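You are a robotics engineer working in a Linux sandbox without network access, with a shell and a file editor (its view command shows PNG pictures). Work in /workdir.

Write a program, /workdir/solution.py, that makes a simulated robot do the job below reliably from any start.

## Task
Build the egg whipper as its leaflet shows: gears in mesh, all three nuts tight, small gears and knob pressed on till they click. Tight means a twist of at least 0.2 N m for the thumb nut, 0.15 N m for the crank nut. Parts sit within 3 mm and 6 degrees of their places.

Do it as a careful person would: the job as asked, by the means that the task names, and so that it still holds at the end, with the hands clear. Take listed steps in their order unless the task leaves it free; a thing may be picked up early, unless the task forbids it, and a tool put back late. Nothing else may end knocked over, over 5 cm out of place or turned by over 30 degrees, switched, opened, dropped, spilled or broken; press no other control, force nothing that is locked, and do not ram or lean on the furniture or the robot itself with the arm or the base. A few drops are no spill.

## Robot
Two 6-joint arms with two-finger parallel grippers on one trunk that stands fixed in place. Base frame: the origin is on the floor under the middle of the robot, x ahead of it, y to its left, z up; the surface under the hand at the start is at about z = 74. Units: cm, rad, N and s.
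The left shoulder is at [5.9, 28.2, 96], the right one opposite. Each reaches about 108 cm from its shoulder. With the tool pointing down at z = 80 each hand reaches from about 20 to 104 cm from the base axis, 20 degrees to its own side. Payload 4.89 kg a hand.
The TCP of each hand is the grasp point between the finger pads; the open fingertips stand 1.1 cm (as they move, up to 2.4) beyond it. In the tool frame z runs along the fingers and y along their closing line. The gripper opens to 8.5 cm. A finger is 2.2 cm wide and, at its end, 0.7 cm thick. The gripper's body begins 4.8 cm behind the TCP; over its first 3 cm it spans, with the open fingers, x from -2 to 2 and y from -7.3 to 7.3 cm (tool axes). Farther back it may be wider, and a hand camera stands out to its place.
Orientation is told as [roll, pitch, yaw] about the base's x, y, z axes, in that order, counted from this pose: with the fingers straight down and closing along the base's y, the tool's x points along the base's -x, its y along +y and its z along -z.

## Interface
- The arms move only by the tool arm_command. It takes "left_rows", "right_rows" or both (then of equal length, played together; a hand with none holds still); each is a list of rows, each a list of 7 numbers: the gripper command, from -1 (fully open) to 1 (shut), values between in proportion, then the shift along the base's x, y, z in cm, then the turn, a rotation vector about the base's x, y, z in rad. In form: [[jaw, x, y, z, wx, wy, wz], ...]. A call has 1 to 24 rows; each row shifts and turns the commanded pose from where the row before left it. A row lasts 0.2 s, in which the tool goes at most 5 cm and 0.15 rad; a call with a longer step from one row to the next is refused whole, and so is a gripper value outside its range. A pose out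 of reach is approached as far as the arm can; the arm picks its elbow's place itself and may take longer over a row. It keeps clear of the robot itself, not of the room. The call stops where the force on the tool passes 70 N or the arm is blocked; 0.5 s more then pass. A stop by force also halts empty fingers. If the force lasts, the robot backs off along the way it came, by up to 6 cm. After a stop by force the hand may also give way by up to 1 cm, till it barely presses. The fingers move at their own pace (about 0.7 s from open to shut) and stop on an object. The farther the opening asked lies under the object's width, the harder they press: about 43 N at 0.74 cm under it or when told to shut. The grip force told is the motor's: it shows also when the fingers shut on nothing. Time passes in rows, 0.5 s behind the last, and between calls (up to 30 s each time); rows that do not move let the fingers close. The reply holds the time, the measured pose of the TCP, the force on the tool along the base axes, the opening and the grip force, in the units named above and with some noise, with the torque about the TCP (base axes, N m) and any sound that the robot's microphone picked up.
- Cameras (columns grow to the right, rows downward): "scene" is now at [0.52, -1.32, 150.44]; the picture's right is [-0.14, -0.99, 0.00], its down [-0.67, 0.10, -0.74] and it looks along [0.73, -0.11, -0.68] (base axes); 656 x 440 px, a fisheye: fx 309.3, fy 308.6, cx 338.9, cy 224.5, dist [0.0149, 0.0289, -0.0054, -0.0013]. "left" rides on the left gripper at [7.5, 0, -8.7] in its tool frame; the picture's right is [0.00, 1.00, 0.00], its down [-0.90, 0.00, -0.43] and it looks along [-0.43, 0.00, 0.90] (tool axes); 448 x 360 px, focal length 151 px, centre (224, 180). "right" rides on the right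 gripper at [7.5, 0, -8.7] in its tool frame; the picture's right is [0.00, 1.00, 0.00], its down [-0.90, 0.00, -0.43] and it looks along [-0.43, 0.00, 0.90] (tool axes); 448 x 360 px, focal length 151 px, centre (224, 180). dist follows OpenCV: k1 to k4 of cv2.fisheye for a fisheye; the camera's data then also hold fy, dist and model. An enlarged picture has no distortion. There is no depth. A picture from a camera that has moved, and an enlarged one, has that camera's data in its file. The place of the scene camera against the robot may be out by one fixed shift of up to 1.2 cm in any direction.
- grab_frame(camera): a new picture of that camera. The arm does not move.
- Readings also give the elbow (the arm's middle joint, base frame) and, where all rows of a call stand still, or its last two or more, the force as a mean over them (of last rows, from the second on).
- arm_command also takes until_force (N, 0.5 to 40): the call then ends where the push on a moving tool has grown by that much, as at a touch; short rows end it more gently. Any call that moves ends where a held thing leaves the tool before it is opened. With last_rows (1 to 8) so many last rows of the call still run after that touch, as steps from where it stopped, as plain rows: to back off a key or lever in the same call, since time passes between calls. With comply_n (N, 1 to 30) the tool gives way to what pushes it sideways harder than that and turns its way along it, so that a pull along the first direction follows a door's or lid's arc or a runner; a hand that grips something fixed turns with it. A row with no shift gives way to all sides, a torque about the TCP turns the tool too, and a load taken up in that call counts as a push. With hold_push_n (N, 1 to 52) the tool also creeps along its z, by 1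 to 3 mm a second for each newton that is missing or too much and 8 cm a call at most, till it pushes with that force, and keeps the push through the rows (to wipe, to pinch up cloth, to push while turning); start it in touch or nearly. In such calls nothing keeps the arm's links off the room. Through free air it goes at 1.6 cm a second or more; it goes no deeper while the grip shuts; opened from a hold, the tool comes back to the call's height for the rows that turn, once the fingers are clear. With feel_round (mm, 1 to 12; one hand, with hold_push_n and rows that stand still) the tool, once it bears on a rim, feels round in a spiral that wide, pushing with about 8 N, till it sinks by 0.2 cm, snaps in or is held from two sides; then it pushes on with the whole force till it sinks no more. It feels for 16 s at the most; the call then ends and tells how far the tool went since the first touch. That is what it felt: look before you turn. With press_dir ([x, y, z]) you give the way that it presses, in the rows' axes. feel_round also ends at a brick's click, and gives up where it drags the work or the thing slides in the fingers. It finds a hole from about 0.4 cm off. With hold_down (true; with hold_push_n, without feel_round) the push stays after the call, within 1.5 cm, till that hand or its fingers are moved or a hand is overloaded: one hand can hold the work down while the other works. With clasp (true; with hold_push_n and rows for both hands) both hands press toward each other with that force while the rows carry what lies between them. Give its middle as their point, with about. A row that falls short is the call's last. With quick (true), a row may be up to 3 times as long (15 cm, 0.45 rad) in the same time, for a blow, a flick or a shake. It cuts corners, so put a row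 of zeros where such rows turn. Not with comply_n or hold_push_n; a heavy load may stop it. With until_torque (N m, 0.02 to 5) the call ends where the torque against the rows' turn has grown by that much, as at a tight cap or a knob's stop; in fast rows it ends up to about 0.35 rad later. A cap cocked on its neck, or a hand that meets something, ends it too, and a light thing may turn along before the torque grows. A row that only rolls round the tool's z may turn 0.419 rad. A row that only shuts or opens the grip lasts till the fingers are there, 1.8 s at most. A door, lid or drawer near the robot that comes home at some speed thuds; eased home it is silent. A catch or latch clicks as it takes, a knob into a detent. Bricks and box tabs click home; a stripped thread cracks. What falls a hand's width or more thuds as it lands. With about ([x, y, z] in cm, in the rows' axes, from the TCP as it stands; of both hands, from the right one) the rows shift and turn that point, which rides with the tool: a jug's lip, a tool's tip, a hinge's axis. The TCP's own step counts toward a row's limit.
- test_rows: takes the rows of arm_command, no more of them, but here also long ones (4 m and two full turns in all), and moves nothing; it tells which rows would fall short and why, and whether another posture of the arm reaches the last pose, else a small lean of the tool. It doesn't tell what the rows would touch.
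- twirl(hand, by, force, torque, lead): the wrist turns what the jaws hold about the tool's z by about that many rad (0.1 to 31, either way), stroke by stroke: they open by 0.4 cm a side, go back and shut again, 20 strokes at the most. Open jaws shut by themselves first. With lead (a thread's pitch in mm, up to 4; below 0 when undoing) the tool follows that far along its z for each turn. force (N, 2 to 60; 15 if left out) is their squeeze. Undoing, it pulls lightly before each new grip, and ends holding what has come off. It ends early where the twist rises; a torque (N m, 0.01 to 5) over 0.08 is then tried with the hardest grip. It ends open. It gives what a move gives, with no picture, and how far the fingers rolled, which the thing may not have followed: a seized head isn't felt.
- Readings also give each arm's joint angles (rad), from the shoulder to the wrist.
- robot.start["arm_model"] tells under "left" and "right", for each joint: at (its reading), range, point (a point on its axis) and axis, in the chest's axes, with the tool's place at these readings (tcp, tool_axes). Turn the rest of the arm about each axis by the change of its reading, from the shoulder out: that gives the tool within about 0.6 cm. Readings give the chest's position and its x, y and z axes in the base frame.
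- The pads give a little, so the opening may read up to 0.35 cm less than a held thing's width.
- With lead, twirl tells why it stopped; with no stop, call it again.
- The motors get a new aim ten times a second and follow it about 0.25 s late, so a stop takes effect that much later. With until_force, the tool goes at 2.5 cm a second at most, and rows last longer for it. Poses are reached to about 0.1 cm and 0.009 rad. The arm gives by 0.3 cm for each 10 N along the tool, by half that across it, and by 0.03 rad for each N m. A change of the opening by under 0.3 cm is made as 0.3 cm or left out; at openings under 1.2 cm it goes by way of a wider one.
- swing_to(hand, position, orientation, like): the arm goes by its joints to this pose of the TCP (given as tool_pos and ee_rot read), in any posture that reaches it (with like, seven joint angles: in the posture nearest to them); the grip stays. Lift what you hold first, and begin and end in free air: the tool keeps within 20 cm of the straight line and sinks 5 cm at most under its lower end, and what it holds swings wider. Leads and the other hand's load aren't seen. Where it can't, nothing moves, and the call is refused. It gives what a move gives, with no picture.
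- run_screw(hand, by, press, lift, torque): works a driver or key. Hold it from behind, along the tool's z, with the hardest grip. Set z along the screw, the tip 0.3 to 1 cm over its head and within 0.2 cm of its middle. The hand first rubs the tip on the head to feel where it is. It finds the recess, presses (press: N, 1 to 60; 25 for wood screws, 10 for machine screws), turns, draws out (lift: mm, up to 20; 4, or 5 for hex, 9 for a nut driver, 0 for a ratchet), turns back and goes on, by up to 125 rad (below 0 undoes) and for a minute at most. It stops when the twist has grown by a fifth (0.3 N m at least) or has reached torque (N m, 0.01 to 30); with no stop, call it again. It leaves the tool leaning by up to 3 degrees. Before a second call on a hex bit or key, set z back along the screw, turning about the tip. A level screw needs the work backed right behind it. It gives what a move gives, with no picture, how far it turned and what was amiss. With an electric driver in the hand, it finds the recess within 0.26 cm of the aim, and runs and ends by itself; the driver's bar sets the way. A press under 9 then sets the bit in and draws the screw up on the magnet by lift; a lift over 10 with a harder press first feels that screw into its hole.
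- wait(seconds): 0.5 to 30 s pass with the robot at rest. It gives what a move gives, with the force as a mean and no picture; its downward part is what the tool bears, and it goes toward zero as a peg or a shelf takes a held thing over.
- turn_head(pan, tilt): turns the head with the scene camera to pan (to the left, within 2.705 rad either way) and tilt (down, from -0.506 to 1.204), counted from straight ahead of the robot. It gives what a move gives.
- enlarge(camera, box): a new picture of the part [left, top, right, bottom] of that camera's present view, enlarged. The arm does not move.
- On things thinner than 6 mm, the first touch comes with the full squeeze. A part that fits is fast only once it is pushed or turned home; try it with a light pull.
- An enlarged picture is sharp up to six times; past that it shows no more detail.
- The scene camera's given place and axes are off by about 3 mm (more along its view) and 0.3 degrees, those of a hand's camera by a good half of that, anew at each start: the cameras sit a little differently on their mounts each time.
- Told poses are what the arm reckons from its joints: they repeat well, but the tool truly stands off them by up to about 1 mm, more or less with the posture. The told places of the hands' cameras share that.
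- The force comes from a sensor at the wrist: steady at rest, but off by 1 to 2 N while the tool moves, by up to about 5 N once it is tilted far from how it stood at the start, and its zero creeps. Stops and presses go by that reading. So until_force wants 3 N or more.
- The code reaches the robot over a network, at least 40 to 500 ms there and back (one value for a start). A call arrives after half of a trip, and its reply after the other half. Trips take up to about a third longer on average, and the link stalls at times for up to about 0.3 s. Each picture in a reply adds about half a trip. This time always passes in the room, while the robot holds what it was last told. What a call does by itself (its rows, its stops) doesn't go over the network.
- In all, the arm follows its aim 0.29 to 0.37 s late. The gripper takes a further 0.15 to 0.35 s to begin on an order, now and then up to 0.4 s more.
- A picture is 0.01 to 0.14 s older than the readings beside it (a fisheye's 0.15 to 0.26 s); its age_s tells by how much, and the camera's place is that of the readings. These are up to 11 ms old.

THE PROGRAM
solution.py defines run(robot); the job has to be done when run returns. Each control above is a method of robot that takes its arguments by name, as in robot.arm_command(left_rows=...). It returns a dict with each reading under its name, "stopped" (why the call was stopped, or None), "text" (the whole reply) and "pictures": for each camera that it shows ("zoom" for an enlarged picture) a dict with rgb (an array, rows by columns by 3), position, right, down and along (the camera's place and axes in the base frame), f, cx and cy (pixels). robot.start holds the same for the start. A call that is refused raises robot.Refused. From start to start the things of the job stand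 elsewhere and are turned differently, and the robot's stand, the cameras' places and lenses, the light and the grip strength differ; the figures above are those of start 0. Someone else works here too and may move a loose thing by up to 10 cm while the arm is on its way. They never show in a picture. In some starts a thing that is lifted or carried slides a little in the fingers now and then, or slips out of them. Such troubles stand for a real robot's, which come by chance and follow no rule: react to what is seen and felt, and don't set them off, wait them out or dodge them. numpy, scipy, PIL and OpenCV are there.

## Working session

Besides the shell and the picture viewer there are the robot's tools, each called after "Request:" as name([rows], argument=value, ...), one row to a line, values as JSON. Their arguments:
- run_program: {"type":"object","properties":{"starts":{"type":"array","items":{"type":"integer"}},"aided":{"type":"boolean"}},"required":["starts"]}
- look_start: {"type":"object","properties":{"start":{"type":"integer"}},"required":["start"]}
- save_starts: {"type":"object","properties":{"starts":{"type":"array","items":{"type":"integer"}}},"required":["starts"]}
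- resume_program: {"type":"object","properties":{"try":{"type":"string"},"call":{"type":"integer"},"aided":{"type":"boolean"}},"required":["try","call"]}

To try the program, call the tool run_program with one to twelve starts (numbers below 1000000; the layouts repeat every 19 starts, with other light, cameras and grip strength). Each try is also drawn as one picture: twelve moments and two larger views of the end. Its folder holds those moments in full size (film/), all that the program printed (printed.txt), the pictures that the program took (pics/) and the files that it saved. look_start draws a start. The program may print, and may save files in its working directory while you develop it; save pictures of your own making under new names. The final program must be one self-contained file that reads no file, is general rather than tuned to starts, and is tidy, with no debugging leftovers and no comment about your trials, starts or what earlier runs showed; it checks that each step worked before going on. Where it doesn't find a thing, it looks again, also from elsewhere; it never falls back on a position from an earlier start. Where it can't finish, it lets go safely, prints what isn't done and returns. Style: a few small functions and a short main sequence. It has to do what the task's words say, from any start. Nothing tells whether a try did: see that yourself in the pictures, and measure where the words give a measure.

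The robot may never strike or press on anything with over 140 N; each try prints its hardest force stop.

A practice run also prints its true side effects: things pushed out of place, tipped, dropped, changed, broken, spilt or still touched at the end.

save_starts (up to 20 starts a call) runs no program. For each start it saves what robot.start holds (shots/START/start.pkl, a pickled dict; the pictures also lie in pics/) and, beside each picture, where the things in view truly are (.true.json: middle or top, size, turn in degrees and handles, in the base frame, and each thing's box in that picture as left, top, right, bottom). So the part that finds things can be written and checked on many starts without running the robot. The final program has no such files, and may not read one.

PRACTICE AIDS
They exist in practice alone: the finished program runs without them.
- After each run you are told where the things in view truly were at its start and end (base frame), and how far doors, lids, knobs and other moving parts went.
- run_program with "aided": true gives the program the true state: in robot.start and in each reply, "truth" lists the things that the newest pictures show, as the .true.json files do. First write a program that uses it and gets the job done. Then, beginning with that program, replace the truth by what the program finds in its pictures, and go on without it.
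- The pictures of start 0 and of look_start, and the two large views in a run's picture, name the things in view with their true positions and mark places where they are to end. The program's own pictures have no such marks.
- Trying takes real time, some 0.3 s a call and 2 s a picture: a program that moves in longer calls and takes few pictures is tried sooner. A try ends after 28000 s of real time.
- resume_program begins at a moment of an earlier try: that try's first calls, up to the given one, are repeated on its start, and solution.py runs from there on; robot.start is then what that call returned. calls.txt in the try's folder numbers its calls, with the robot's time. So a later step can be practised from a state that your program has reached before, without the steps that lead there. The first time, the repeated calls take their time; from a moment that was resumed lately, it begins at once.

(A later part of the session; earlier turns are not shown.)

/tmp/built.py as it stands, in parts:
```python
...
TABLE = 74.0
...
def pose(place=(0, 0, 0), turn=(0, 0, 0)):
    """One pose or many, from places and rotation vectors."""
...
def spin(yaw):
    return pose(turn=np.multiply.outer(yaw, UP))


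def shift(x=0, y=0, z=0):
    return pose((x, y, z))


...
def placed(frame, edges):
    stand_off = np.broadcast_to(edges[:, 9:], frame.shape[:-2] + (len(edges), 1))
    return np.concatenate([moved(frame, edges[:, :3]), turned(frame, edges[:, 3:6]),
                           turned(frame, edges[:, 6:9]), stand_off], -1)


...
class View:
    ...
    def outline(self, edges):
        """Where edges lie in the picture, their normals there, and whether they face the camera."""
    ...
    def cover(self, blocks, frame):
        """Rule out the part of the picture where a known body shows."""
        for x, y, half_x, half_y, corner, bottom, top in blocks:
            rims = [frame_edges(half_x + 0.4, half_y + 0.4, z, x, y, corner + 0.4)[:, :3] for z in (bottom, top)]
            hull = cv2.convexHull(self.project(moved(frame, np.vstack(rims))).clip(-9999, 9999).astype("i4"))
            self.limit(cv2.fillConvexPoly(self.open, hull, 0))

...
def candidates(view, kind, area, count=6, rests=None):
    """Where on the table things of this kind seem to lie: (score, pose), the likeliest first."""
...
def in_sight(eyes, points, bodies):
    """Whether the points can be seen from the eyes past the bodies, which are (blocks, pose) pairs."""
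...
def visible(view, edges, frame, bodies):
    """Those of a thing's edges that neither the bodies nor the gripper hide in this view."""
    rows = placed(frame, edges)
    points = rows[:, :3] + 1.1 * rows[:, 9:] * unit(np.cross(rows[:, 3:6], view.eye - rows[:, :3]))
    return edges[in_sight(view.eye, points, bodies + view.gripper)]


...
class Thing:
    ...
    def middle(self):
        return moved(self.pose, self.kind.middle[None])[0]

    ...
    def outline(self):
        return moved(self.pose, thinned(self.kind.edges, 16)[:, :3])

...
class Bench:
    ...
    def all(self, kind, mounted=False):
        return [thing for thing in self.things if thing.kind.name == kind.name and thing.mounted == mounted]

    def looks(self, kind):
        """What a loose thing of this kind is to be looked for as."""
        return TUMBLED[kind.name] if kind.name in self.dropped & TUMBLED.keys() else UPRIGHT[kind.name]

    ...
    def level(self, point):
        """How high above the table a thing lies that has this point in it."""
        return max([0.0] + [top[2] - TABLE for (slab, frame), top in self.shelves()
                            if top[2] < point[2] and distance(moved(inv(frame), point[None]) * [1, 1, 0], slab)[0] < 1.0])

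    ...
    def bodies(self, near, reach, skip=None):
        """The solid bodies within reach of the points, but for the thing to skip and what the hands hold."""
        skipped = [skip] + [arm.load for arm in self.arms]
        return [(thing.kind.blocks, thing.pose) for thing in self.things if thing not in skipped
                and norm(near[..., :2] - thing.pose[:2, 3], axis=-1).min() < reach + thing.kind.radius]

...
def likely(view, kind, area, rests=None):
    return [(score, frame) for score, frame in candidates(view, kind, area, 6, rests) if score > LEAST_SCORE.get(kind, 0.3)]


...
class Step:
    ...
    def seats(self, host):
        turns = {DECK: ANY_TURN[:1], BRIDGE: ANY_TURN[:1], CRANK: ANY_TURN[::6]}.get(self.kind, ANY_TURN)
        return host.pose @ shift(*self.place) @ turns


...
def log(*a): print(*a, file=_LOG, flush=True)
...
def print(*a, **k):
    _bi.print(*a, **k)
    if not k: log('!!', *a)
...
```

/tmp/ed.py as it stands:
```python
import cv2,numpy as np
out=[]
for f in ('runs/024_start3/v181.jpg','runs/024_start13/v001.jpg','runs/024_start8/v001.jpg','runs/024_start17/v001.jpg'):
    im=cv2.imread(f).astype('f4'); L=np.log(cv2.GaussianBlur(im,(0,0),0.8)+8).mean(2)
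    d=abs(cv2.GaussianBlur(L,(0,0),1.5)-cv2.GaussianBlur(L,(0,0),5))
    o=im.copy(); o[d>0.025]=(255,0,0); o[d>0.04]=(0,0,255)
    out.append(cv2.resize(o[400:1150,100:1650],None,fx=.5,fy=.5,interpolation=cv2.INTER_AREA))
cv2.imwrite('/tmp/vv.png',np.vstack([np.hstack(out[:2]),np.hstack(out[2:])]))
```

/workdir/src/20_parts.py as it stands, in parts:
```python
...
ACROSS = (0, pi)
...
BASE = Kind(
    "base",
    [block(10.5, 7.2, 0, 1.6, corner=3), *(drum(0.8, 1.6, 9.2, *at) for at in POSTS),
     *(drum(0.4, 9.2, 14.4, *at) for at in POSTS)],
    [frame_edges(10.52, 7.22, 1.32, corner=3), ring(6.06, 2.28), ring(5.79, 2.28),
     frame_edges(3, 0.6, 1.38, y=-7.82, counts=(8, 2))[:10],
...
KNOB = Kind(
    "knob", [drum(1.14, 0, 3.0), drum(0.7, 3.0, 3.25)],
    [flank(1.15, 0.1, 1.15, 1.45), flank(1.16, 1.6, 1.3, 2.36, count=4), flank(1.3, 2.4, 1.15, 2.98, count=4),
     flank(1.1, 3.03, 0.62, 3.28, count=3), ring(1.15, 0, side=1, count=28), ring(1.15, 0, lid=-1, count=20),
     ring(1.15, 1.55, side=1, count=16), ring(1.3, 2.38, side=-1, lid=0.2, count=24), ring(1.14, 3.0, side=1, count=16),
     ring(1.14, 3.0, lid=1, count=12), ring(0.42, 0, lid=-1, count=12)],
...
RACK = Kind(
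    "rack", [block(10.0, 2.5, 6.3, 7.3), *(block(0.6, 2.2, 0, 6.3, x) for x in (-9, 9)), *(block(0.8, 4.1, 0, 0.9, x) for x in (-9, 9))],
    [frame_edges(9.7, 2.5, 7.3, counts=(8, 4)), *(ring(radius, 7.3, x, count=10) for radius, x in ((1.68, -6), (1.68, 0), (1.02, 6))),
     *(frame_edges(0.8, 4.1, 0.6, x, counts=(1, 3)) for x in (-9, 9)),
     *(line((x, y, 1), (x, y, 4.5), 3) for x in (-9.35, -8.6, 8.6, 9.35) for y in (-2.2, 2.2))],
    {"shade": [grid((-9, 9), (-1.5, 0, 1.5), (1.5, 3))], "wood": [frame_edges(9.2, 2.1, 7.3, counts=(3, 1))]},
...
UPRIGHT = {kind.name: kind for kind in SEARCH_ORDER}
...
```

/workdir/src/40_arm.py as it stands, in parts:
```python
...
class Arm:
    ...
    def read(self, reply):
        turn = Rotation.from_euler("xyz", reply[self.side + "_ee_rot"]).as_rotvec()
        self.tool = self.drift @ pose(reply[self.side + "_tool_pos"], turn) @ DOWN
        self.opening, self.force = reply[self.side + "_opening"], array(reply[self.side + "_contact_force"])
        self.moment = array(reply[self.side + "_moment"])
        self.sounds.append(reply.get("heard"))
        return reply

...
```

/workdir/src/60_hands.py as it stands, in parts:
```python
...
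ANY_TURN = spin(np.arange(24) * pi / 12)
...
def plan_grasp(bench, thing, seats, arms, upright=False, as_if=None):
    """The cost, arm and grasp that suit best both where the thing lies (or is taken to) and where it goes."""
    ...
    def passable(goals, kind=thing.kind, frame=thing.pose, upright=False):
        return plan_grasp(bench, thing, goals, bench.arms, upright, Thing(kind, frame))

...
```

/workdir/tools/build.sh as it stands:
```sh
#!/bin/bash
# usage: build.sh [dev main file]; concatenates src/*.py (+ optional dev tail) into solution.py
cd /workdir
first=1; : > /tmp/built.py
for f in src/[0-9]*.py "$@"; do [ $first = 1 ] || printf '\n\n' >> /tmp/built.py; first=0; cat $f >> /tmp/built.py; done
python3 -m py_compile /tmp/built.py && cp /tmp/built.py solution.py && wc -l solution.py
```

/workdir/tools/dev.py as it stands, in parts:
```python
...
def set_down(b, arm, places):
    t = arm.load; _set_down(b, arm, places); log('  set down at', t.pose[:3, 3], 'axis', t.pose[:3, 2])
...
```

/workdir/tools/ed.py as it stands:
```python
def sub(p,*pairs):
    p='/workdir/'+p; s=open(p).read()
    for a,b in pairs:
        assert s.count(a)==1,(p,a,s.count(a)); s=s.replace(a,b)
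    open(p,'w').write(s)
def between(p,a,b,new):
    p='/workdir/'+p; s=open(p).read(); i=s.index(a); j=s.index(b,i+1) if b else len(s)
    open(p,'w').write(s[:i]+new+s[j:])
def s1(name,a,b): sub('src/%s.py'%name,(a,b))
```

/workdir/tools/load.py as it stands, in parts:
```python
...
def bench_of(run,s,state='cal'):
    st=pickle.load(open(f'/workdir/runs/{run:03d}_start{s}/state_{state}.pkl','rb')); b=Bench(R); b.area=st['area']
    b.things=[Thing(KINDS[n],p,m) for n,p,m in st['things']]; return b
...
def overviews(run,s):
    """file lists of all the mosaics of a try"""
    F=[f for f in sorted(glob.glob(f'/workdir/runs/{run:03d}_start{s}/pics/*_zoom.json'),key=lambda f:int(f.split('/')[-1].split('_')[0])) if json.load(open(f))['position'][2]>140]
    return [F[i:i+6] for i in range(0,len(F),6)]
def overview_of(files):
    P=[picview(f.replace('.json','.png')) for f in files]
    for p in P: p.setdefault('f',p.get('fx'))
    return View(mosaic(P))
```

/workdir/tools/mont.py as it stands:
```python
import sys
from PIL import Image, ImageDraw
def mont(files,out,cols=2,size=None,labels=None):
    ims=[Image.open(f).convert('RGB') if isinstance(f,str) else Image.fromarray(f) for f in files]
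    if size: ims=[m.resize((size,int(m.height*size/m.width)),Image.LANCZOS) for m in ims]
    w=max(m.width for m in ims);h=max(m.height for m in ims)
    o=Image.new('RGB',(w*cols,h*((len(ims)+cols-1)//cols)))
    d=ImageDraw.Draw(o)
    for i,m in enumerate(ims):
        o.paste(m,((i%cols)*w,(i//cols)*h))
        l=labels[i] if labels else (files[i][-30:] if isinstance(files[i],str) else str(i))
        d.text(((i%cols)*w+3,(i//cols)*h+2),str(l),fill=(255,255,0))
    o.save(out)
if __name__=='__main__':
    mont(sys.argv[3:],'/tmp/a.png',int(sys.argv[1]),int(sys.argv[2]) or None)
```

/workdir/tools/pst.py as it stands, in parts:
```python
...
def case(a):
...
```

```bash
cd /workdir; sed -n '1,/^def in_sight/p' src/30_vision.py; python3 tools/vv.py 38 117/1 117/273 117/312
```

```text
# ---------------------------------------------------------------- vision

class View:
    """A pinhole picture with its camera; for a hand's camera also the tool's pose and the camera's true seat."""

    def __init__(self, picture, tool=shift(), mount=shift(), gripper=()):
        self.rgb = cv2.GaussianBlur(picture["rgb"].astype("f4"), (0, 0), 0.8)
        self.tool, self.gripper = tool, [(gripper, tool)] if gripper else []
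        correction = tool @ mount @ inv(tool)
        self.eye = moved(correction, array([picture["position"]]))[0].astype("f4")
        self.axes = unit(turned(correction, array([picture["right"], picture["down"], picture["along"]]))).astype("f4")
        self.focal, self.centre = float(picture["f"]), array([picture["cx"], picture["cy"]], "f4") - 0.5
        self.open = np.ones(self.rgb.shape[:2], "f4")
        self.cache = {}

    def project(self, points):
        seen = (points - self.eye) @ self.axes.T
        return self.centre + self.focal * seen[..., :2] / seen[..., 2:].clip(0.5)

    def shows(self, pixels):
        return (pixels > 3).all(-1) & (pixels < array(self.rgb.shape[1::-1]) - 4).all(-1)

    def scale(self, point):
        """Pixels to the centimetre at this point."""
        return self.focal / max((point - self.eye) @ self.axes[2], 1.0)

    def outline(self, edges):
        """Where edges lie in the picture, their normals there, and whether they face the camera."""
        back = unit(self.eye - edges[..., :3])
        aside = np.cross(edges[..., 3:6], back)
        points = edges[..., :3] + edges[..., 9:] * unit(aside)
        pixels = self.project(points)
        along = unit(self.project(points + 0.02 * edges[..., 3:6]) - pixels)
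        faces = ((edges[..., 6:9] * back).sum(-1) >= 0) & (norm(aside, axis=-1) > 0.2)
        return pixels, along[..., ::-1] * array([-1, 1], "f4"), faces & self.shows(pixels)

    @cached_property
    def tints(self):
        return against_table(self)

    def likeness(self, colour):
        """How like this colour each pixel is, from 0 to 1."""
        if colour not in self.cache:
            channels = zip(np.moveaxis(self.tints, 2, 0), *COLOURS[colour], TINT_NOISE)
            off = sum(((values - values.clip(low, high)) / noise) ** 2 for values, low, high, noise in channels)
            self.cache[colour] = np.exp(-0.5 * off) * self.open
        return self.cache[colour]

    def thumbnail(self):
        return cv2.resize(self.tints, (580, 390), interpolation=cv2.INTER_AREA)

    def changed_since(self, before):
        """Where the picture differs from an earlier thumbnail of the same view, with a wide margin."""
        change = cv2.GaussianBlur(self.thumbnail() - before, (0, 0), 1)
        mask = cv2.dilate((norm(change / TINT_NOISE, axis=2) > 2.5).astype("f4"), np.ones((24, 24)))
        return cv2.resize(mask, self.open.shape[::-1])

    def limit(self, mask):
        """Look only where the mask is 1."""
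        self.open[:] = mask
        self.cache = {key: value for key, value in self.cache.items() if key not in COLOURS}

    def cover(self, blocks, frame):
        """Rule out the part of the picture where a known body shows."""
        for x, y, half_x, half_y, corner, bottom, top in blocks:
            rims = [frame_edges(half_x + 0.4, half_y + 0.4, z, x, y, corner + 0.4)[:, :3] for z in (bottom, top)]
            hull = cv2.convexHull(self.project(moved(frame, np.vstack(rims))).clip(-9999, 9999).astype("i4"))
            self.limit(cv2.fillConvexPoly(self.open, hull, 0))

    def grain(self, blur):
        """How strong an edge is at each pixel, and its direction as a doubled angle."""
        blur = 2.0 ** round(np.log2(max(blur, 1)))
        if "grain" not in self.cache:
            grain, strength = np.zeros(self.open.shape + (2,), "f4"), (0.3 * self.rgb.mean(2) + 12) ** 2
            for channel in np.moveaxis(self.rgb, 2, 0):
                dx, dy = cv2.Sobel(channel, -1, 1, 0), cv2.Sobel(channel, -1, 0, 1)
                grain[..., 0] += dx * dx - dy * dy
                grain[..., 1] += 2 * dx * dy
                strength += dx * dx + dy * dy
            self.cache["grain"] = grain / strength[..., None]
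        if blur not in self.cache:
            self.cache[blur] = cv2.GaussianBlur(self.cache["grain"], (0, 0), blur) * float(np.hypot(1, blur / 2))
        return self.cache[blur]


def sample(image, pixels):
    flat = pixels.reshape(-1, 2).astype("f4")
    padded = np.r_[flat, np.zeros((-len(flat) % 1024, 2), "f4")].reshape(-1, 1024, 2)
    values = cv2.remap(image, padded, None, cv2.INTER_LINEAR)
    return values.reshape(-1, *image.shape[2:])[:len(flat)].reshape(pixels.shape[:-1] + image.shape[2:])


def mosaic(pictures, focal=1200.0):
    """One evenly exposed picture from overlapping enlargements of the same view."""
    corners = array([(array([[0, 0], p["rgb"].shape[1::-1]]) - [p["cx"], p["cy"]]) * focal / p["f"] for p in pictures])
    low = corners.min((0, 1))
    size = (corners.max((0, 1)) - low).astype(int)
    canvas = np.zeros((size[1], size[0], 3), "f4")
    for picture, corner in zip(pictures, corners):
        zoom = focal / picture["f"]
        left, top = corner[0] - low + (zoom - 1) / 2
        solid = np.dstack([picture["rgb"] + 1.0, np.ones(picture["rgb"].shape[:2])]).astype("f4")
        layer = cv2.warpAffine(solid, array([[zoom, 0, left], [0, zoom, top]]), tuple(size))
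        new, old = layer[..., 3] > 0.999, canvas[..., 0] > 0
        gain = np.median(canvas[new & old] / layer[new & old, :3], 0) if (new & old).any() else 1
        canvas[new & ~old] = gain * layer[new & ~old, :3]
    return dict(pictures[0], rgb=canvas, f=focal, cx=-low[0], cy=-low[1])


def tint(rgb):
    light = np.log(rgb + 8)
    return np.stack([light.mean(-1), light[..., 0] - light[..., 1], light[..., 2] - light[..., 1]], -1)


def against_table(view):
    """Each pixel's tint less that of the bare table around it."""
    tints = tint(view.rgb)
    small = cv2.resize(tints, None, fx=1 / 8, fy=1 / 8, interpolation=cv2.INTER_AREA)
    hues = thinned(small.reshape(-1, 3), 500)[:, 1:]
    votes = (norm(hues[:, None] - hues, axis=2) < 0.06).sum(1) * np.exp(-norm(hues - WOOD, axis=1) / 0.12)
    table = np.median(small[norm(small[..., 1:] - hues[votes.argmax()], axis=2) < 0.11], 0)
    bare = ((abs(small - table) < (0.7, 0.1, 0.12)).all(2) * 1.0)[..., None]
    blur = 0.4 * view.focal / (view.eye[2] - TABLE)
    near = cv2.GaussianBlur(np.dstack([bare * small, bare]), (0, 0), blur)
    ground = (near[..., :3] + 0.01 * table) / (near[..., 3:] + 0.01)
    return tints - cv2.resize(ground.astype("f4"), tints.shape[1::-1])


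def colour_score(view, kind, frame, places):
    """How well the picture's colours bear out the pose when it is shifted by each of the places."""
    def shown(colour, points):
        return sample(view.likeness(colour), view.project((points + places[..., None, :]).astype("f4")))

    (colour, spots), *others = kind.spots.items()
    around = moved(frame, kind.middle[None]) + ring(kind.span + 2.0, 0, count=8)[:, :3]
    score = shown(colour, moved(frame, spots)).mean(-1)
    if colour not in ("wood", "brass"):
        score = score * (1.3 - shown(colour, around).mean(-1)).clip(max=1)
    if colour == "brown":
        score = score * (0.5 + 0.5 * shown("bare", around * [1, 1, 0] + TABLE * UP).mean(-1))
    for colour, spots in others:
        score = score * (0.5 + 0.5 * shown(colour, moved(frame, spots)).mean(-1))
    return score


def agreement(grain, normal):
    return grain[..., 0] * (normal[..., 0] ** 2 - normal[..., 1] ** 2) + grain[..., 1] * 2 * normal.prod(-1)


def edge_score(view, edges, poses, step):
    """How well the picture's edges bear out each of the poses, if these lie about a step apart."""
    if len(poses) > 2000:
        return np.concatenate([edge_score(view, edges, some, step) for some in np.array_split(poses, 2)])
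    pixels, normal, shown = view.outline(placed(poses.astype("f4"), edges.astype("f4")))
    agree = agreement(sample(view.grain(0.5 * step * view.scale(poses[0, :3, 3])), pixels), normal)
    return (agree * shown * sample(view.open, pixels)).sum(-1) / np.maximum(shown.sum(-1), 0.5 * len(edges))


def thinned(rows, count):
    return rows[np.unique(np.linspace(0, len(rows) - 1, count).astype(int))]


def climb(rate, spread, size, draws=120, finest=0.06):
    """The best-rated small change of a pose, with its rating; spread says how far to look in each of six ways."""
    dice, change = np.random.default_rng(0), np.zeros(6)
    while True:
        step = max(spread[:3].max(), 0.6 * size * spread[3:].max()) / 2
        changes = change + np.r_[np.zeros((1, 6)), dice.uniform(-1, 1, (draws, 6)) * spread]
        rates = rate(changes, step)
        change, spread = changes[rates.argmax()], 0.6 * spread
        if step < finest:
            return rates.max(), change


def table_extent(view):
    """The lowest and highest x and y of the wooden top that the arms can work on."""
    xs, ys = np.arange(27, 130, 0.5), np.arange(-58, 70, 0.5)
    wood = sample(view.likeness("wood"), view.project(grid(xs, ys, [TABLE]))).reshape(len(xs), -1) > 0.5
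    far = xs[np.argmax((wood[:, ys < 44].mean(1) < 0.2) & (xs > 98) | (xs == xs[-1]))]
    return array([[xs[0], ys[0]], [far, ys[wood[xs < far].mean(0) > 0.65].max()]])


def distinct(rated, count, apart):
    """The best of the rated poses, leaving out those that nearly repeat a better one."""
    rates, poses = array([rate for rate, _ in rated]), array([frame for _, frame in rated])
    kept = []
    while len(kept) < count and (rates > 0).any():
        best = rates.argmax()
        kept.append(rated[best])
        rates[(norm(poses[:, :3, 3] - poses[best, :3, 3], axis=1) < apart)
              & (norm(poses[:, :3, :3] - poses[best, :3, :3], axis=(1, 2)) < 1.0)] = 0
    return kept


def candidates(view, kind, area, count=6, rests=None):
    """Where on the table things of this kind seem to lie: (score, pose), the likeliest first."""
    step, size = kind.step, kind.span
    places = grid(*(np.arange(low, high, step) for low, high in area.T), [TABLE])
    places = places[view.shows(view.project(places + kind.middle * UP))]
    seeds = []
    for rest in rests or kind.rests:
        period = kind.period if abs(rest[2, 2]) > 0.7 else 2 * pi
        yaws = np.arange(-period / 2, period / 2, 1.5 * step / size) if period else [0.0]
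        for frame in spin(yaws) @ rest:
            colours = colour_score(view, kind, frame, places)
            best = np.argsort(-colours)[:max(2500, 40000 // len(yaws))]
            best = best[colours[best] > 0.3]
            if len(best):
                poses = pose(places[best]) @ frame
                rates = colours[best] * (0.15 + edge_score(view, thinned(kind.edges, 48), poses, step))
                seeds += [(rates[i], poses[i]) for i in np.argsort(-rates)[:400]]
    edges = thinned(kind.edges, 100)

    def improved(frame, spread, *effort):
        def rate(changes, step):
            poses = nudged(frame, changes)
            return colour_score(view, kind, poses, np.zeros(3)) * (0.15 + edge_score(view, edges, poses, step))

        score, change = climb(rate, spread, size, *effort)
        return score, nudged(frame, change)

    spread = array([step, step, 8 * kind.lean, kind.lean, kind.lean, step / size])
    seeds = [improved(frame, spread, 24, step / 4) for _, frame in distinct(seeds, 6 * count, 2.5 * step)]
    return distinct([improved(frame, spread / 2) for _, frame in distinct(seeds, count, 2.5 * step)], count, 2.5 * step)


def in_sight(eyes, points, bodies):
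```

View /tmp/vv.png

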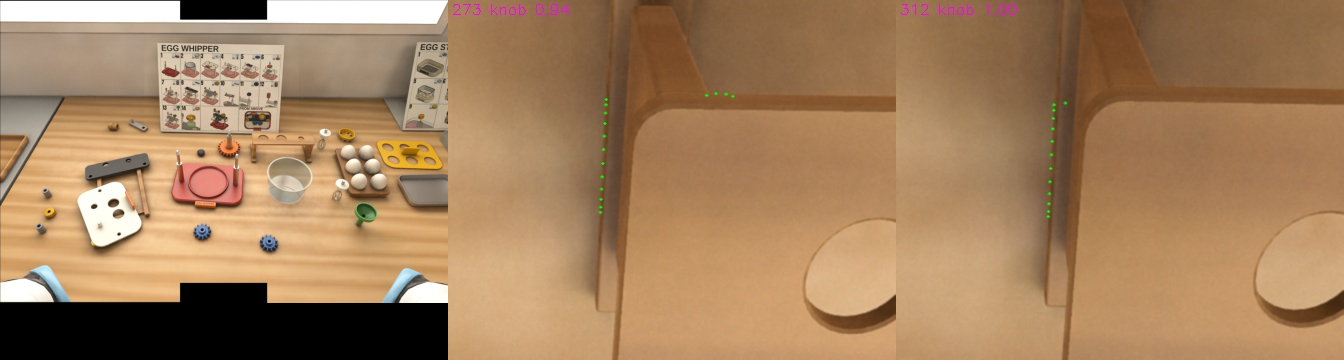

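```bash
cd /workdir; cat > /tmp/t2.py <<'E'
exec(open('/workdir/tools/load.py').read())
cv2.setNumThreads(1)
import re
for run,S in ((38,range(111,121)),(35,range(101,111))):
  for s in S:
    b=bench_of(run,s); v=overview_of(overviews(run,s)[0])
    txt=open(f'/workdir/runs/{run:03d}_start{s}/log.txt').read()
    m=re.findall(r'pick \w+ knob \[ *([-\d.]+) +([-\d.]+)',txt); true=array(m[-2],float) if len(m)>1 else None
    for t in b.things:
        if t.kind is not KNOB: v.cover(t.kind.blocks[t.kind is RACK:],t.pose)
    out=[]
    for sc,F in candidates(v,KNOB,b.area,6)[:5]:
        g=Thing(KNOB,F); hid=1-in_sight(v.eye,g.outline,b.bodies(F[:3,3],30,b.all(KNOB)[0] if b.all(KNOB) else None)).mean()
        out.append('%s%.2f(%.0f,%.0f h%.1f)'%('*' if true is not None and norm(g.middle[:2]-true)<4 else '',sc,*g.middle[:2],hid))
    print(s,true,' '.join(out),flush=True)
E
OMP_NUM_THREADS=1 python3 /tmp/t2.py; cat /tmp/pst.txt | cut -c1-400
```

```text
111 [73.749 36.544] 0.50(89,22 h0.0) 0.41(89,22 h0.0) 0.39(90,22 h0.0) 0.38(89,23 h0.0) 0.34(90,23 h0.0)
112 [57.708 43.838] *0.55(59,45 h0.0) *0.47(58,45 h0.0) *0.42(59,45 h0.0) *0.40(59,45 h0.0) *0.36(57,44 h0.0)
113 [65.118 26.925] *0.52(66,27 h0.0) *0.49(66,27 h0.0) 0.45(98,-41 h0.0) *0.44(65,27 h0.0) 0.41(93,-39 h0.0)
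114 None 0.48(55,36 h0.0) 0.48(54,36 h0.0) 0.43(54,35 h0.0) 0.38(55,35 h0.0) 0.36(56,35 h0.0)
115 [61.945 39.964] *0.54(60,39 h0.0) *0.46(60,39 h0.0) 0.45(58,38 h0.0) *0.45(61,40 h0.0) *0.40(60,39 h0.0)
116 [43.417 14.372] 0.46(103,-26 h0.0) 0.43(85,2 h0.0) 0.39(110,-27 h0.0) 0.38(109,-27 h0.0) 0.37(84,1 h0.0)
117 [84.344 38.95 ] 0.50(99,-24 h0.0) *0.46(84,39 h0.0) *0.46(86,40 h0.0) 0.44(93,-24 h0.0) 0.39(88,-23 h0.0)
118 [69.83 44.13] *0.66(68,42 h0.0) *0.50(69,43 h0.0) *0.48(67,42 h0.0) *0.47(67,42 h0.0) *0.42(69,43 h0.0)
119 [63.614 30.592] *0.69(63,29 h0.0) *0.55(62,28 h0.0) *0.46(62,29 h0.0) *0.43(62,29 h0.0) *0.42(62,28 h0.0)
120 [50.742 35.857] 0.46(95,26 h0.0) 0.45(96,27 h0.0) 0.42(94,25 h0.0) 0.39(95,26 h0.0) 0.39(95,25 h0.0)
101 [51.601 36.242] 0.49(94,25 h0.0) 0.44(93,24 h0.0) 0.43(95,26 h0.0) 0.42(93,25 h0.0) 0.38(93,25 h0.0)
102 [81.7  20.22] *0.46(84,22 h0.0) *0.42(84,22 h0.0) *0.42(84,21 h0.0) *0.41(84,23 h0.0) *0.40(83,22 h0.0)
103 [72.052 49.178] *0.57(70,50 h0.0) *0.45(70,49 h0.0) *0.42(69,50 h0.0) *0.40(69,50 h0.0) 0.40(96,21 h0.0)
104 [41.544 17.836] 0.48(88,20 h0.0) 0.44(57,14 h0.0) 0.41(88,20 h0.0) 0.38(87,20 h0.0) 0.38(87,20 h0.0)
105 None 0.47(66,37 h0.0) 0.46(66,37 h0.0) 0.39(102,20 h0.0) 0.38(66,38 h0.0) 0.38(95,19 h0.0)
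106 [85.706 27.724] *0.65(84,28 h0.0) *0.51(84,28 h0.0) *0.49(84,28 h0.0) 0.41(87,19 h0.0) *0.41(86,29 h0.0)
107 [37.588 28.621] 0.45(80,28 h0.0) 0.42(81,28 h0.0) 0.38(79,28 h0.0) 0.37(91,-49 h0.0) 0.36(81,29 h0.0)
108 [61.135  8.344] 0.47(67,4 h0.0) 0.42(67,4 h0.0) 0.39(95,-35 h0.0) 0.39(67,4 h0.0) 0.38(101,-39 h0.0)
109 [87.068 22.798] 0.41(82,22 h0.0) *0.40(83,22 h0.0) *0.39(85,22 h0.0) 0.38(82,22 h0.0) 0.37(82,22 h0.0)
110 [39.614 -5.558] 0.45(83,-1 h0.0) 0.44(82,-2 h0.0) 0.42(90,19 h0.0) 0.40(103,21 h0.0) 0.38(82,-2 h0.0)
(38, 119, 15, 1) funnel (70,-28) rest2 rack 0.6 leaflet 12.1 !ripped where it lies !ripped where it lies
(35, 101, 13, 1) crank nut (78,-0) rest0 base 0.2 bowl 3.0 r17 !no way r17 !no way
(35, 102, 1, 1) deck (35,27) rest0 sleeve 4.5 thumb nut 10.5 !ripped where it lies !ripped where it lies
(35, 102, 12, 0) crank (64,5) rest2 base 3.9 crank nut 8.8 !ripped where it lies !ripped where it lies
(35, 102, 12, 1) crank (75,9) rest3 crank nut 2.0 leaflet 8.8 !ripped where it lies !ripped where it lies
```

```bash
cd /workdir; cat > /tmp/e1.py <<'E'
exec(open('/workdir/tools/ed.py').read())
s1('55_finding','''        rated = [(score - 0.2 * rank, Thing(kind, frame)) for rest in shift(z=level) @ kind.rests
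                 for rank, (score, frame) in enumerate(likely(view, kind, area, [rest])[:3])]
        for _, thing in sorted(rated, key=lambda one: -one[0])[:5]:
            if abs(bench.level(thing.middle) - level) < 0.1 and all(norm(thing.middle - middle) > 3 for middle in offered):
                offered.append(thing.middle)
                bench.things.append(thing)
                yield thing
''','''        for thing in leads(view, kind, area, level):
            if abs(bench.level(thing.middle) - level) < 0.1 and all(norm(thing.middle - middle) > 3 for middle in offered):
                offered.append(thing.middle)
                bench.things.append(thing)
                yield thing
''')
s1('55_finding','''def sightings(bench, kind):''','''def leads(view, kind, area, level):
    """The places in a view that look most like the kind: the best for each of its rests, then the next best."""
    for _ in range(3):
        rated = [one for rest in shift(z=level) @ kind.rests for one in likely(view, kind, area, [rest])[:1]]
        for _, frame in sorted(rated, key=lambda one: -one[0]):
            view.cover(kind.blocks, frame)
            yield Thing(kind, frame)


def sightings(bench, kind):''')
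s1('55_finding','''        shown = view.outline(placed(frame, edges))[2].sum()
''','''        shown, unhidden = (view.outline(placed(frame, some))[2].sum() for some in (edges, visible(view, edges, frame, bodies)))
        support *= min(2.2 * unhidden / max(shown, 1), 1)
''')
E
python3 /tmp/e1.py; sleep 240; cat /tmp/pst.txt | cut -c1-600
```

```text
(38, 119, 15, 1) funnel (70,-28) rest2 rack 0.6 leaflet 12.1 !ripped where it lies !ripped where it lies
(35, 101, 13, 1) crank nut (78,-0) rest0 base 0.2 bowl 3.0 r17 !no way r17 !no way
(35, 102, 1, 1) deck (35,27) rest0 sleeve 4.5 thumb nut 10.5 !ripped where it lies !ripped where it lies
(35, 102, 12, 0) crank (64,5) rest2 base 3.9 crank nut 8.8 !ripped where it lies !ripped where it lies
(35, 102, 12, 1) crank (75,9) rest3 crank nut 2.0 leaflet 8.8 !ripped where it lies !ripped where it lies
(35, 104, 16, 1) strainer (69,-27) rest0 rack 3.9 base 9.6 !ripped where it lies !ripped where it lies
(35, 106, 12, 1) crank (86,20) rest1 knob 0.9 leaflet 3.5 !ripped where it lies !ripped where it lies
```

```bash
cd /workdir; for i in $(seq 55); do grep -q real /tmp/pst.txt && break; sleep 10; done; tail -n +8 /tmp/pst.txt | cut -c1-700
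```

```text
{'bowl': (40, 0, 0), 'deck': (40, 1, 0), 'beater': (40, 0, 5), 'small gear': (40, 0, 1), 'sleeve': (36, 0, 0), 'bridge': (36, 0, 0), 'thumb nut': (36, 0, 0), 'crank': (30, 3, 1), 'crank nut': (32, 1, 1), 'knob': (36, 0, 3), 'funnel': (34, 1, 7), 'strainer': (32, 1, 1)} n/fail/pinch, max cpu 29.577110277999964

real	18m13.550s
user	34m14.957s
sys	0m13.309s
```

```bash
cd /workdir; cat > /tmp/t3.py <<'E'
exec(open('/workdir/tools/pst.py').read().split("if __name__")[0])
_hp=handier_places; _bp=bare_places; _pg=plan_grasp
def bare_places(b,r):
    p=_bp(b,r); print('   bare r=%.1f'%r,[tuple(x[:2,3].astype(int).tolist()) for x in p]); return p
def handier_places(b,t,seats,up):
    print('   thing',t.kind.name,t.pose[:3,3],t.pose[:3,2],'x',t.pose[:3,0],'loose',t.kind.grip.loose,'own plan',plan_grasp(b,t,t.pose[None],b.arms) is not None)
    print('   near',[(o.kind.name,tuple(o.pose[:2,3].astype(int).tolist())) for o in b.things if not o.mounted and o is not t and norm((o.pose-t.pose)[:2,3])<25+o.kind.radius], 'base',b.all(BASE,True)[0].pose[:2,3])
    p=_hp(b,t,seats,up); print('   places',len(p)); return p
for a in [(35,104,16,1),(35,102,12,0),(35,102,12,1),(35,106,12,1),(35,102,1,1),(38,119,15,1)]:
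    _m=mount
    def mount(b,st,_m=_m):
        try: _m(b,st)
        except Trouble as e: raise SystemExit(str(e))
    print(a)
    try: print(case(a))
    except SystemExit as e: print('  ',e,NOTE)
    mount=_m
E
OMP_NUM_THREADS=1 python3 /tmp/t3.py 2>&1 | cut -c1-260
```

```text
(35, 104, 16, 1)
   thing strainer [ 69.23  -26.694  74.   ] [0. 0. 1.] x [-0.144 -0.99   0.   ] loose True own plan False
   near [('rack', (71, -27)), ('leaflet', (83, -8)), ('egg tray', (63, -51))] base [60.07  -3.947]
   bare r=4.7 [(40, -8), (39, 13), (45, 12), (81, 41), (58, 34), (37, -14), (46, -43), (36, 19), (56, -37), (36, -3), (39, -44), (50, -38), (75, 43), (43, -3), (35, -28), (49, 17)]
   places 0
   the strainer cannot be gripped where it lies []
(35, 102, 12, 0)
   thing crank [63.594  5.195 74.98 ] [0.193 0.981 0.   ] x [ 0.981 -0.193 -0.   ] loose False own plan True
   near [('rack', (72, -28)), ('leaflet', (84, -4)), ('crank nut', (79, 9)), ('knob', (81, 23))] base [52.536 -5.773]
   bare r=8.5 []
   places 0
   the crank cannot be gripped where it lies []
(35, 102, 12, 1)
   thing crank [75.039  8.897 75.205] [-0.192 -0.115 -0.975] x [-0.836 -0.5    0.224] loose False own plan True
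   near [('leaflet', (84, -4)), ('crank nut', (79, 9)), ('knob', (81, 23))] base [52.536 -5.773]
   bare r=8.5 []
   places 0
   the crank cannot be gripped where it lies []
(35, 106, 12, 1)
   thing crank [85.808 19.879 74.98 ] [0.486 0.874 0.   ] x [-0.874  0.486 -0.   ] loose False own plan True
   near [('leaflet', (84, -4)), ('knob', (84, 27))] base [49.987 -5.353]
   bare r=8.5 []
   places 0
   the crank cannot be gripped where it lies []
(35, 102, 1, 1)
   thing deck [35.02  27.059 74.   ] [0. 0. 1.] x [-0.214 -0.977  0.   ] loose False own plan False
   near [('bridge', (63, 21)), ('thumb nut', (46, 46)), ('sleeve', (47, 38))] base [52.717 -5.689]
   bare r=12.6 []
   places 0
   the deck cannot be gripped where it lies []
(38, 119, 15, 1)
   thing funnel [ 70.349 -28.049  76.7  ] [ 0.79  -0.614  0.   ] x [ 0. -0. -1.] loose True own plan False
   near [('rack', (77, -37)), ('leaflet', (89, -14)), ('egg tray', (69, -62))] base [46.195 -9.874]
   bare r=5.3 [(42, 15), (44, -38), (41, -33), (40, 21), (40, 33), (41, 9), (38, -27), (38, 27), (49, -42), (46, 35), (77, -9), (47, 11), (47, 19), (50, -35), (38, -38), (58, 36)]
   places 0
   the funnel cannot be gripped where it lies []
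```

```bash
cd /workdir; cat > /tmp/e1.py <<'E'
exec(open('/workdir/tools/ed.py').read())
s1('60_hands','''    turns, stands = ANY_TURN[::2], thing.pose[2, 2] > 0.7
    as_it_lies = turns if stands else turns @ shift(*-thing.middle[:2], -TABLE - bench.level(thing.middle)) @ thing.pose
    places = bare_places(bench, max(thing.kind.radius, 0 if stands else thing.kind.height / 2) + 2.0)
    places += [shift(*thing.middle[:2], TABLE)] * (thing.handled and not stands)
    places.sort(key=lambda place: norm(place[:2, 3] - (thing.middle + seats[0, :3, 3])[:2] / 2))
    places = (place for place in places if passable(place @ as_it_lies) and passable(seats, UPRIGHT[thing.kind.name], place, upright))
    places = array(list(itertools.islice(places, 4))).reshape(-1, 1, 4, 4)
    if thing.pose[2, 2] < -0.3:
        turns = (turns[:, None] @ thing.kind.midway @ (spin(ACROSS) if thing.kind.period > pi else turns)).reshape(-1, 4, 4)
    if stands or not len(places) or not thing.kind.grip.loose and passable((places @ turns).reshape(-1, 4, 4)):
        return (places @ turns).reshape(-1, 4, 4)
    return array([frame for place in places for frame in place @ as_it_lies if passable(place @ turns, bench.looks(thing.kind), frame)])
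''','''    kind, turns, stands = thing.kind, ANY_TURN[::2], thing.pose[2, 2] > 0.7
    as_next = turns @ shift(*-kind.middle[:2])
    as_now = as_next if stands else turns @ shift(*-thing.middle[:2], -TABLE - bench.level(thing.middle)) @ thing.pose
    if thing.pose[2, 2] < -0.3:
        as_next = combined(turns, kind.midway @ (spin(ACROSS) if kind.period > pi else turns))
    places = bare_places(bench, max(min(kind.radius, kind.span), 0 if stands else kind.height / 2) + 2.0)
    places += [shift(*thing.middle[:2], TABLE)] * (thing.handled and not stands)
    places.sort(key=lambda place: norm(place[:2, 3] - (thing.middle + seats[0, :3, 3])[:2] / 2))
    places = (place for place in places if passable(place @ as_now) and passable(seats, UPRIGHT[kind.name], place, upright))
    places = list(itertools.islice(places, 4))
    if stands or not places or not kind.grip.loose and passable(combined(places, as_next)):
        return combined(places, as_next)
    return array([frame for place in places for frame in place @ as_now if passable(place @ as_next, bench.looks(kind), frame)])
''')
s1('60_hands','''                places = array(bare_places(bench, arm.load.kind.radius + 2.0)).reshape(-1, 1, 4, 4)
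                set_down(bench, arm, (places @ ANY_TURN[::3]).reshape(-1, 4, 4))
''','''                set_down(bench, arm, combined(bare_places(bench, arm.load.kind.radius + 2.0), ANY_TURN[::3]))
''')
s1('70_steps','tools = (crank.pose @ ANY_TURN[2:-1, None] @ stop).reshape(-1, 4, 4)','tools = combined(crank.pose @ ANY_TURN[2:-1], stop)')
s1('10_geometry','''def turned(frame, vectors):''','''def combined(firsts, seconds):
    """Each of the first poses, followed by each of the second."""
    return (np.reshape(firsts, (-1, 1, 4, 4)) @ seconds).reshape(-1, 4, 4)


def turned(frame, vectors):''')
E
python3 /tmp/e1.py; sed -i "s/^for a in \[.*\]:$/for a in [(35,102,12,0),(35,102,12,1),(35,106,12,1),(38,114,6,1),(38,114,6,3)]:/" /tmp/t3.py; OMP_NUM_THREADS=1 python3 /tmp/t3.py 2>&1 | grep -v "^   [bn]" | cut -c1-220
echo "_DROPS=[LARGE_GEAR]*4" > /tmp/dl.py; tools/build.sh tools/dev.py tools/drop3.py /tmp/dl.py; cat tools/dr.sh
```

```text
(35, 102, 12, 0)
   thing crank [63.594  5.195 74.98 ] [0.193 0.981 0.   ] x [ 0.981 -0.193 -0.   ] loose False own plan True
   places 48
((35, 102, 12, 0), 'crank', None, '(64,5) rest2', 'base 3.9 crank nut 8.8', 'l32 relay(34,-18 1.0) r', 4.5965377080000005)
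(35, 102, 12, 1)
   thing crank [75.039  8.897 75.205] [-0.192 -0.115 -0.975] x [-0.836 -0.5    0.224] loose False own plan True
   places 96
   thing crank [ 39.606 -17.073  74.98 ] [-0.5    0.866  0.   ] x [-0.866 -0.5   -0.   ] loose False own plan True
   places 48
((35, 102, 12, 1), 'crank', None, '(75,9) rest3', 'crank nut 2.0 leaflet 8.8', 'l49 relay(39,-17 0.0) r32 relay(39,-16 1.0) r', 7.452617801)
(35, 106, 12, 1)
   thing crank [85.808 19.879 74.98 ] [0.486 0.874 0.   ] x [-0.874  0.486 -0.   ] loose False own plan True
   places 48
((35, 106, 12, 1), 'crank', None, '(86,20) rest1', 'knob 0.9 leaflet 3.5', 'l32 relay(53,41 1.0) l', 2.982034875)
(38, 114, 6, 1)
   thing large gear [ 79.928 -16.224  78.17 ] [-0.901  0.016 -0.434] x [ 0.434 -0.008 -0.901] loose True own plan True
   places 23
   thing large gear [73.519 40.581 78.17 ] [-0.016 -0.901 -0.434] x [ 0.008  0.434 -0.901] loose False own plan True
   places 144
((38, 114, 6, 1), 'large gear', None, '(80,-16) rest1', 'rack 1.4 leaflet 1.4', 'r37 PINCH(73,40 -0.4) l32 relay(74,41 0.9) l', 6.926762648000002)
(38, 114, 6, 3)
   thing large gear [ 65.701 -14.653  78.17 ] [-0.735  0.521 -0.434] x [ 0.354 -0.251 -0.901] loose False own plan True
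   places 23
   thing large gear [80.382 39.875 78.17 ] [-0.735  0.521 -0.434] x [ 0.354 -0.251 -0.901] loose False own plan True
   places 144
((38, 114, 6, 3), 'large gear', None, '(66,-15) rest1', 'base 0.4 rack 2.5', 'l relay(80,39 -0.4) l32 relay(79,38 0.9) l', 6.835096902)
1974 solution.py
#!/bin/bash
# dr.sh RUN : compact drop-test digest
for d in /workdir/runs/$(printf %03d $1)_start*; do echo "== ${d##*start}"; awk '/DROP 0/,0' $d/log.txt | grep -E "DROP|INSPECT|RECOVERED|FAILED|Trouble|NOFETCH|set down|pick " | grep -v "INSPECT.*False" | sed -E 's/ +/ /g; s/(\.[0-9])[0-9]+/\1/g; s/INSPECT [a-z ]+True/I/; s/!! Trouble: the/!/; s/pick (left|right) [a-z ]+\[.*\] tilt/P \1/; s/DROP ([0-9]+) ([a-z ]+) at.*/\nD\1 \2:/; s/set down at .*axis/S/; s/TRUE//; s/(RECOVERED|FAILED) [0-9]+ [a-z ]+/\1 /; s/\[ /[/g' | tr '\n' ';' | sed 's/;;/\n/g; s/;D/\nD/g' | cut -c1-${2:-520}; echo; done
```

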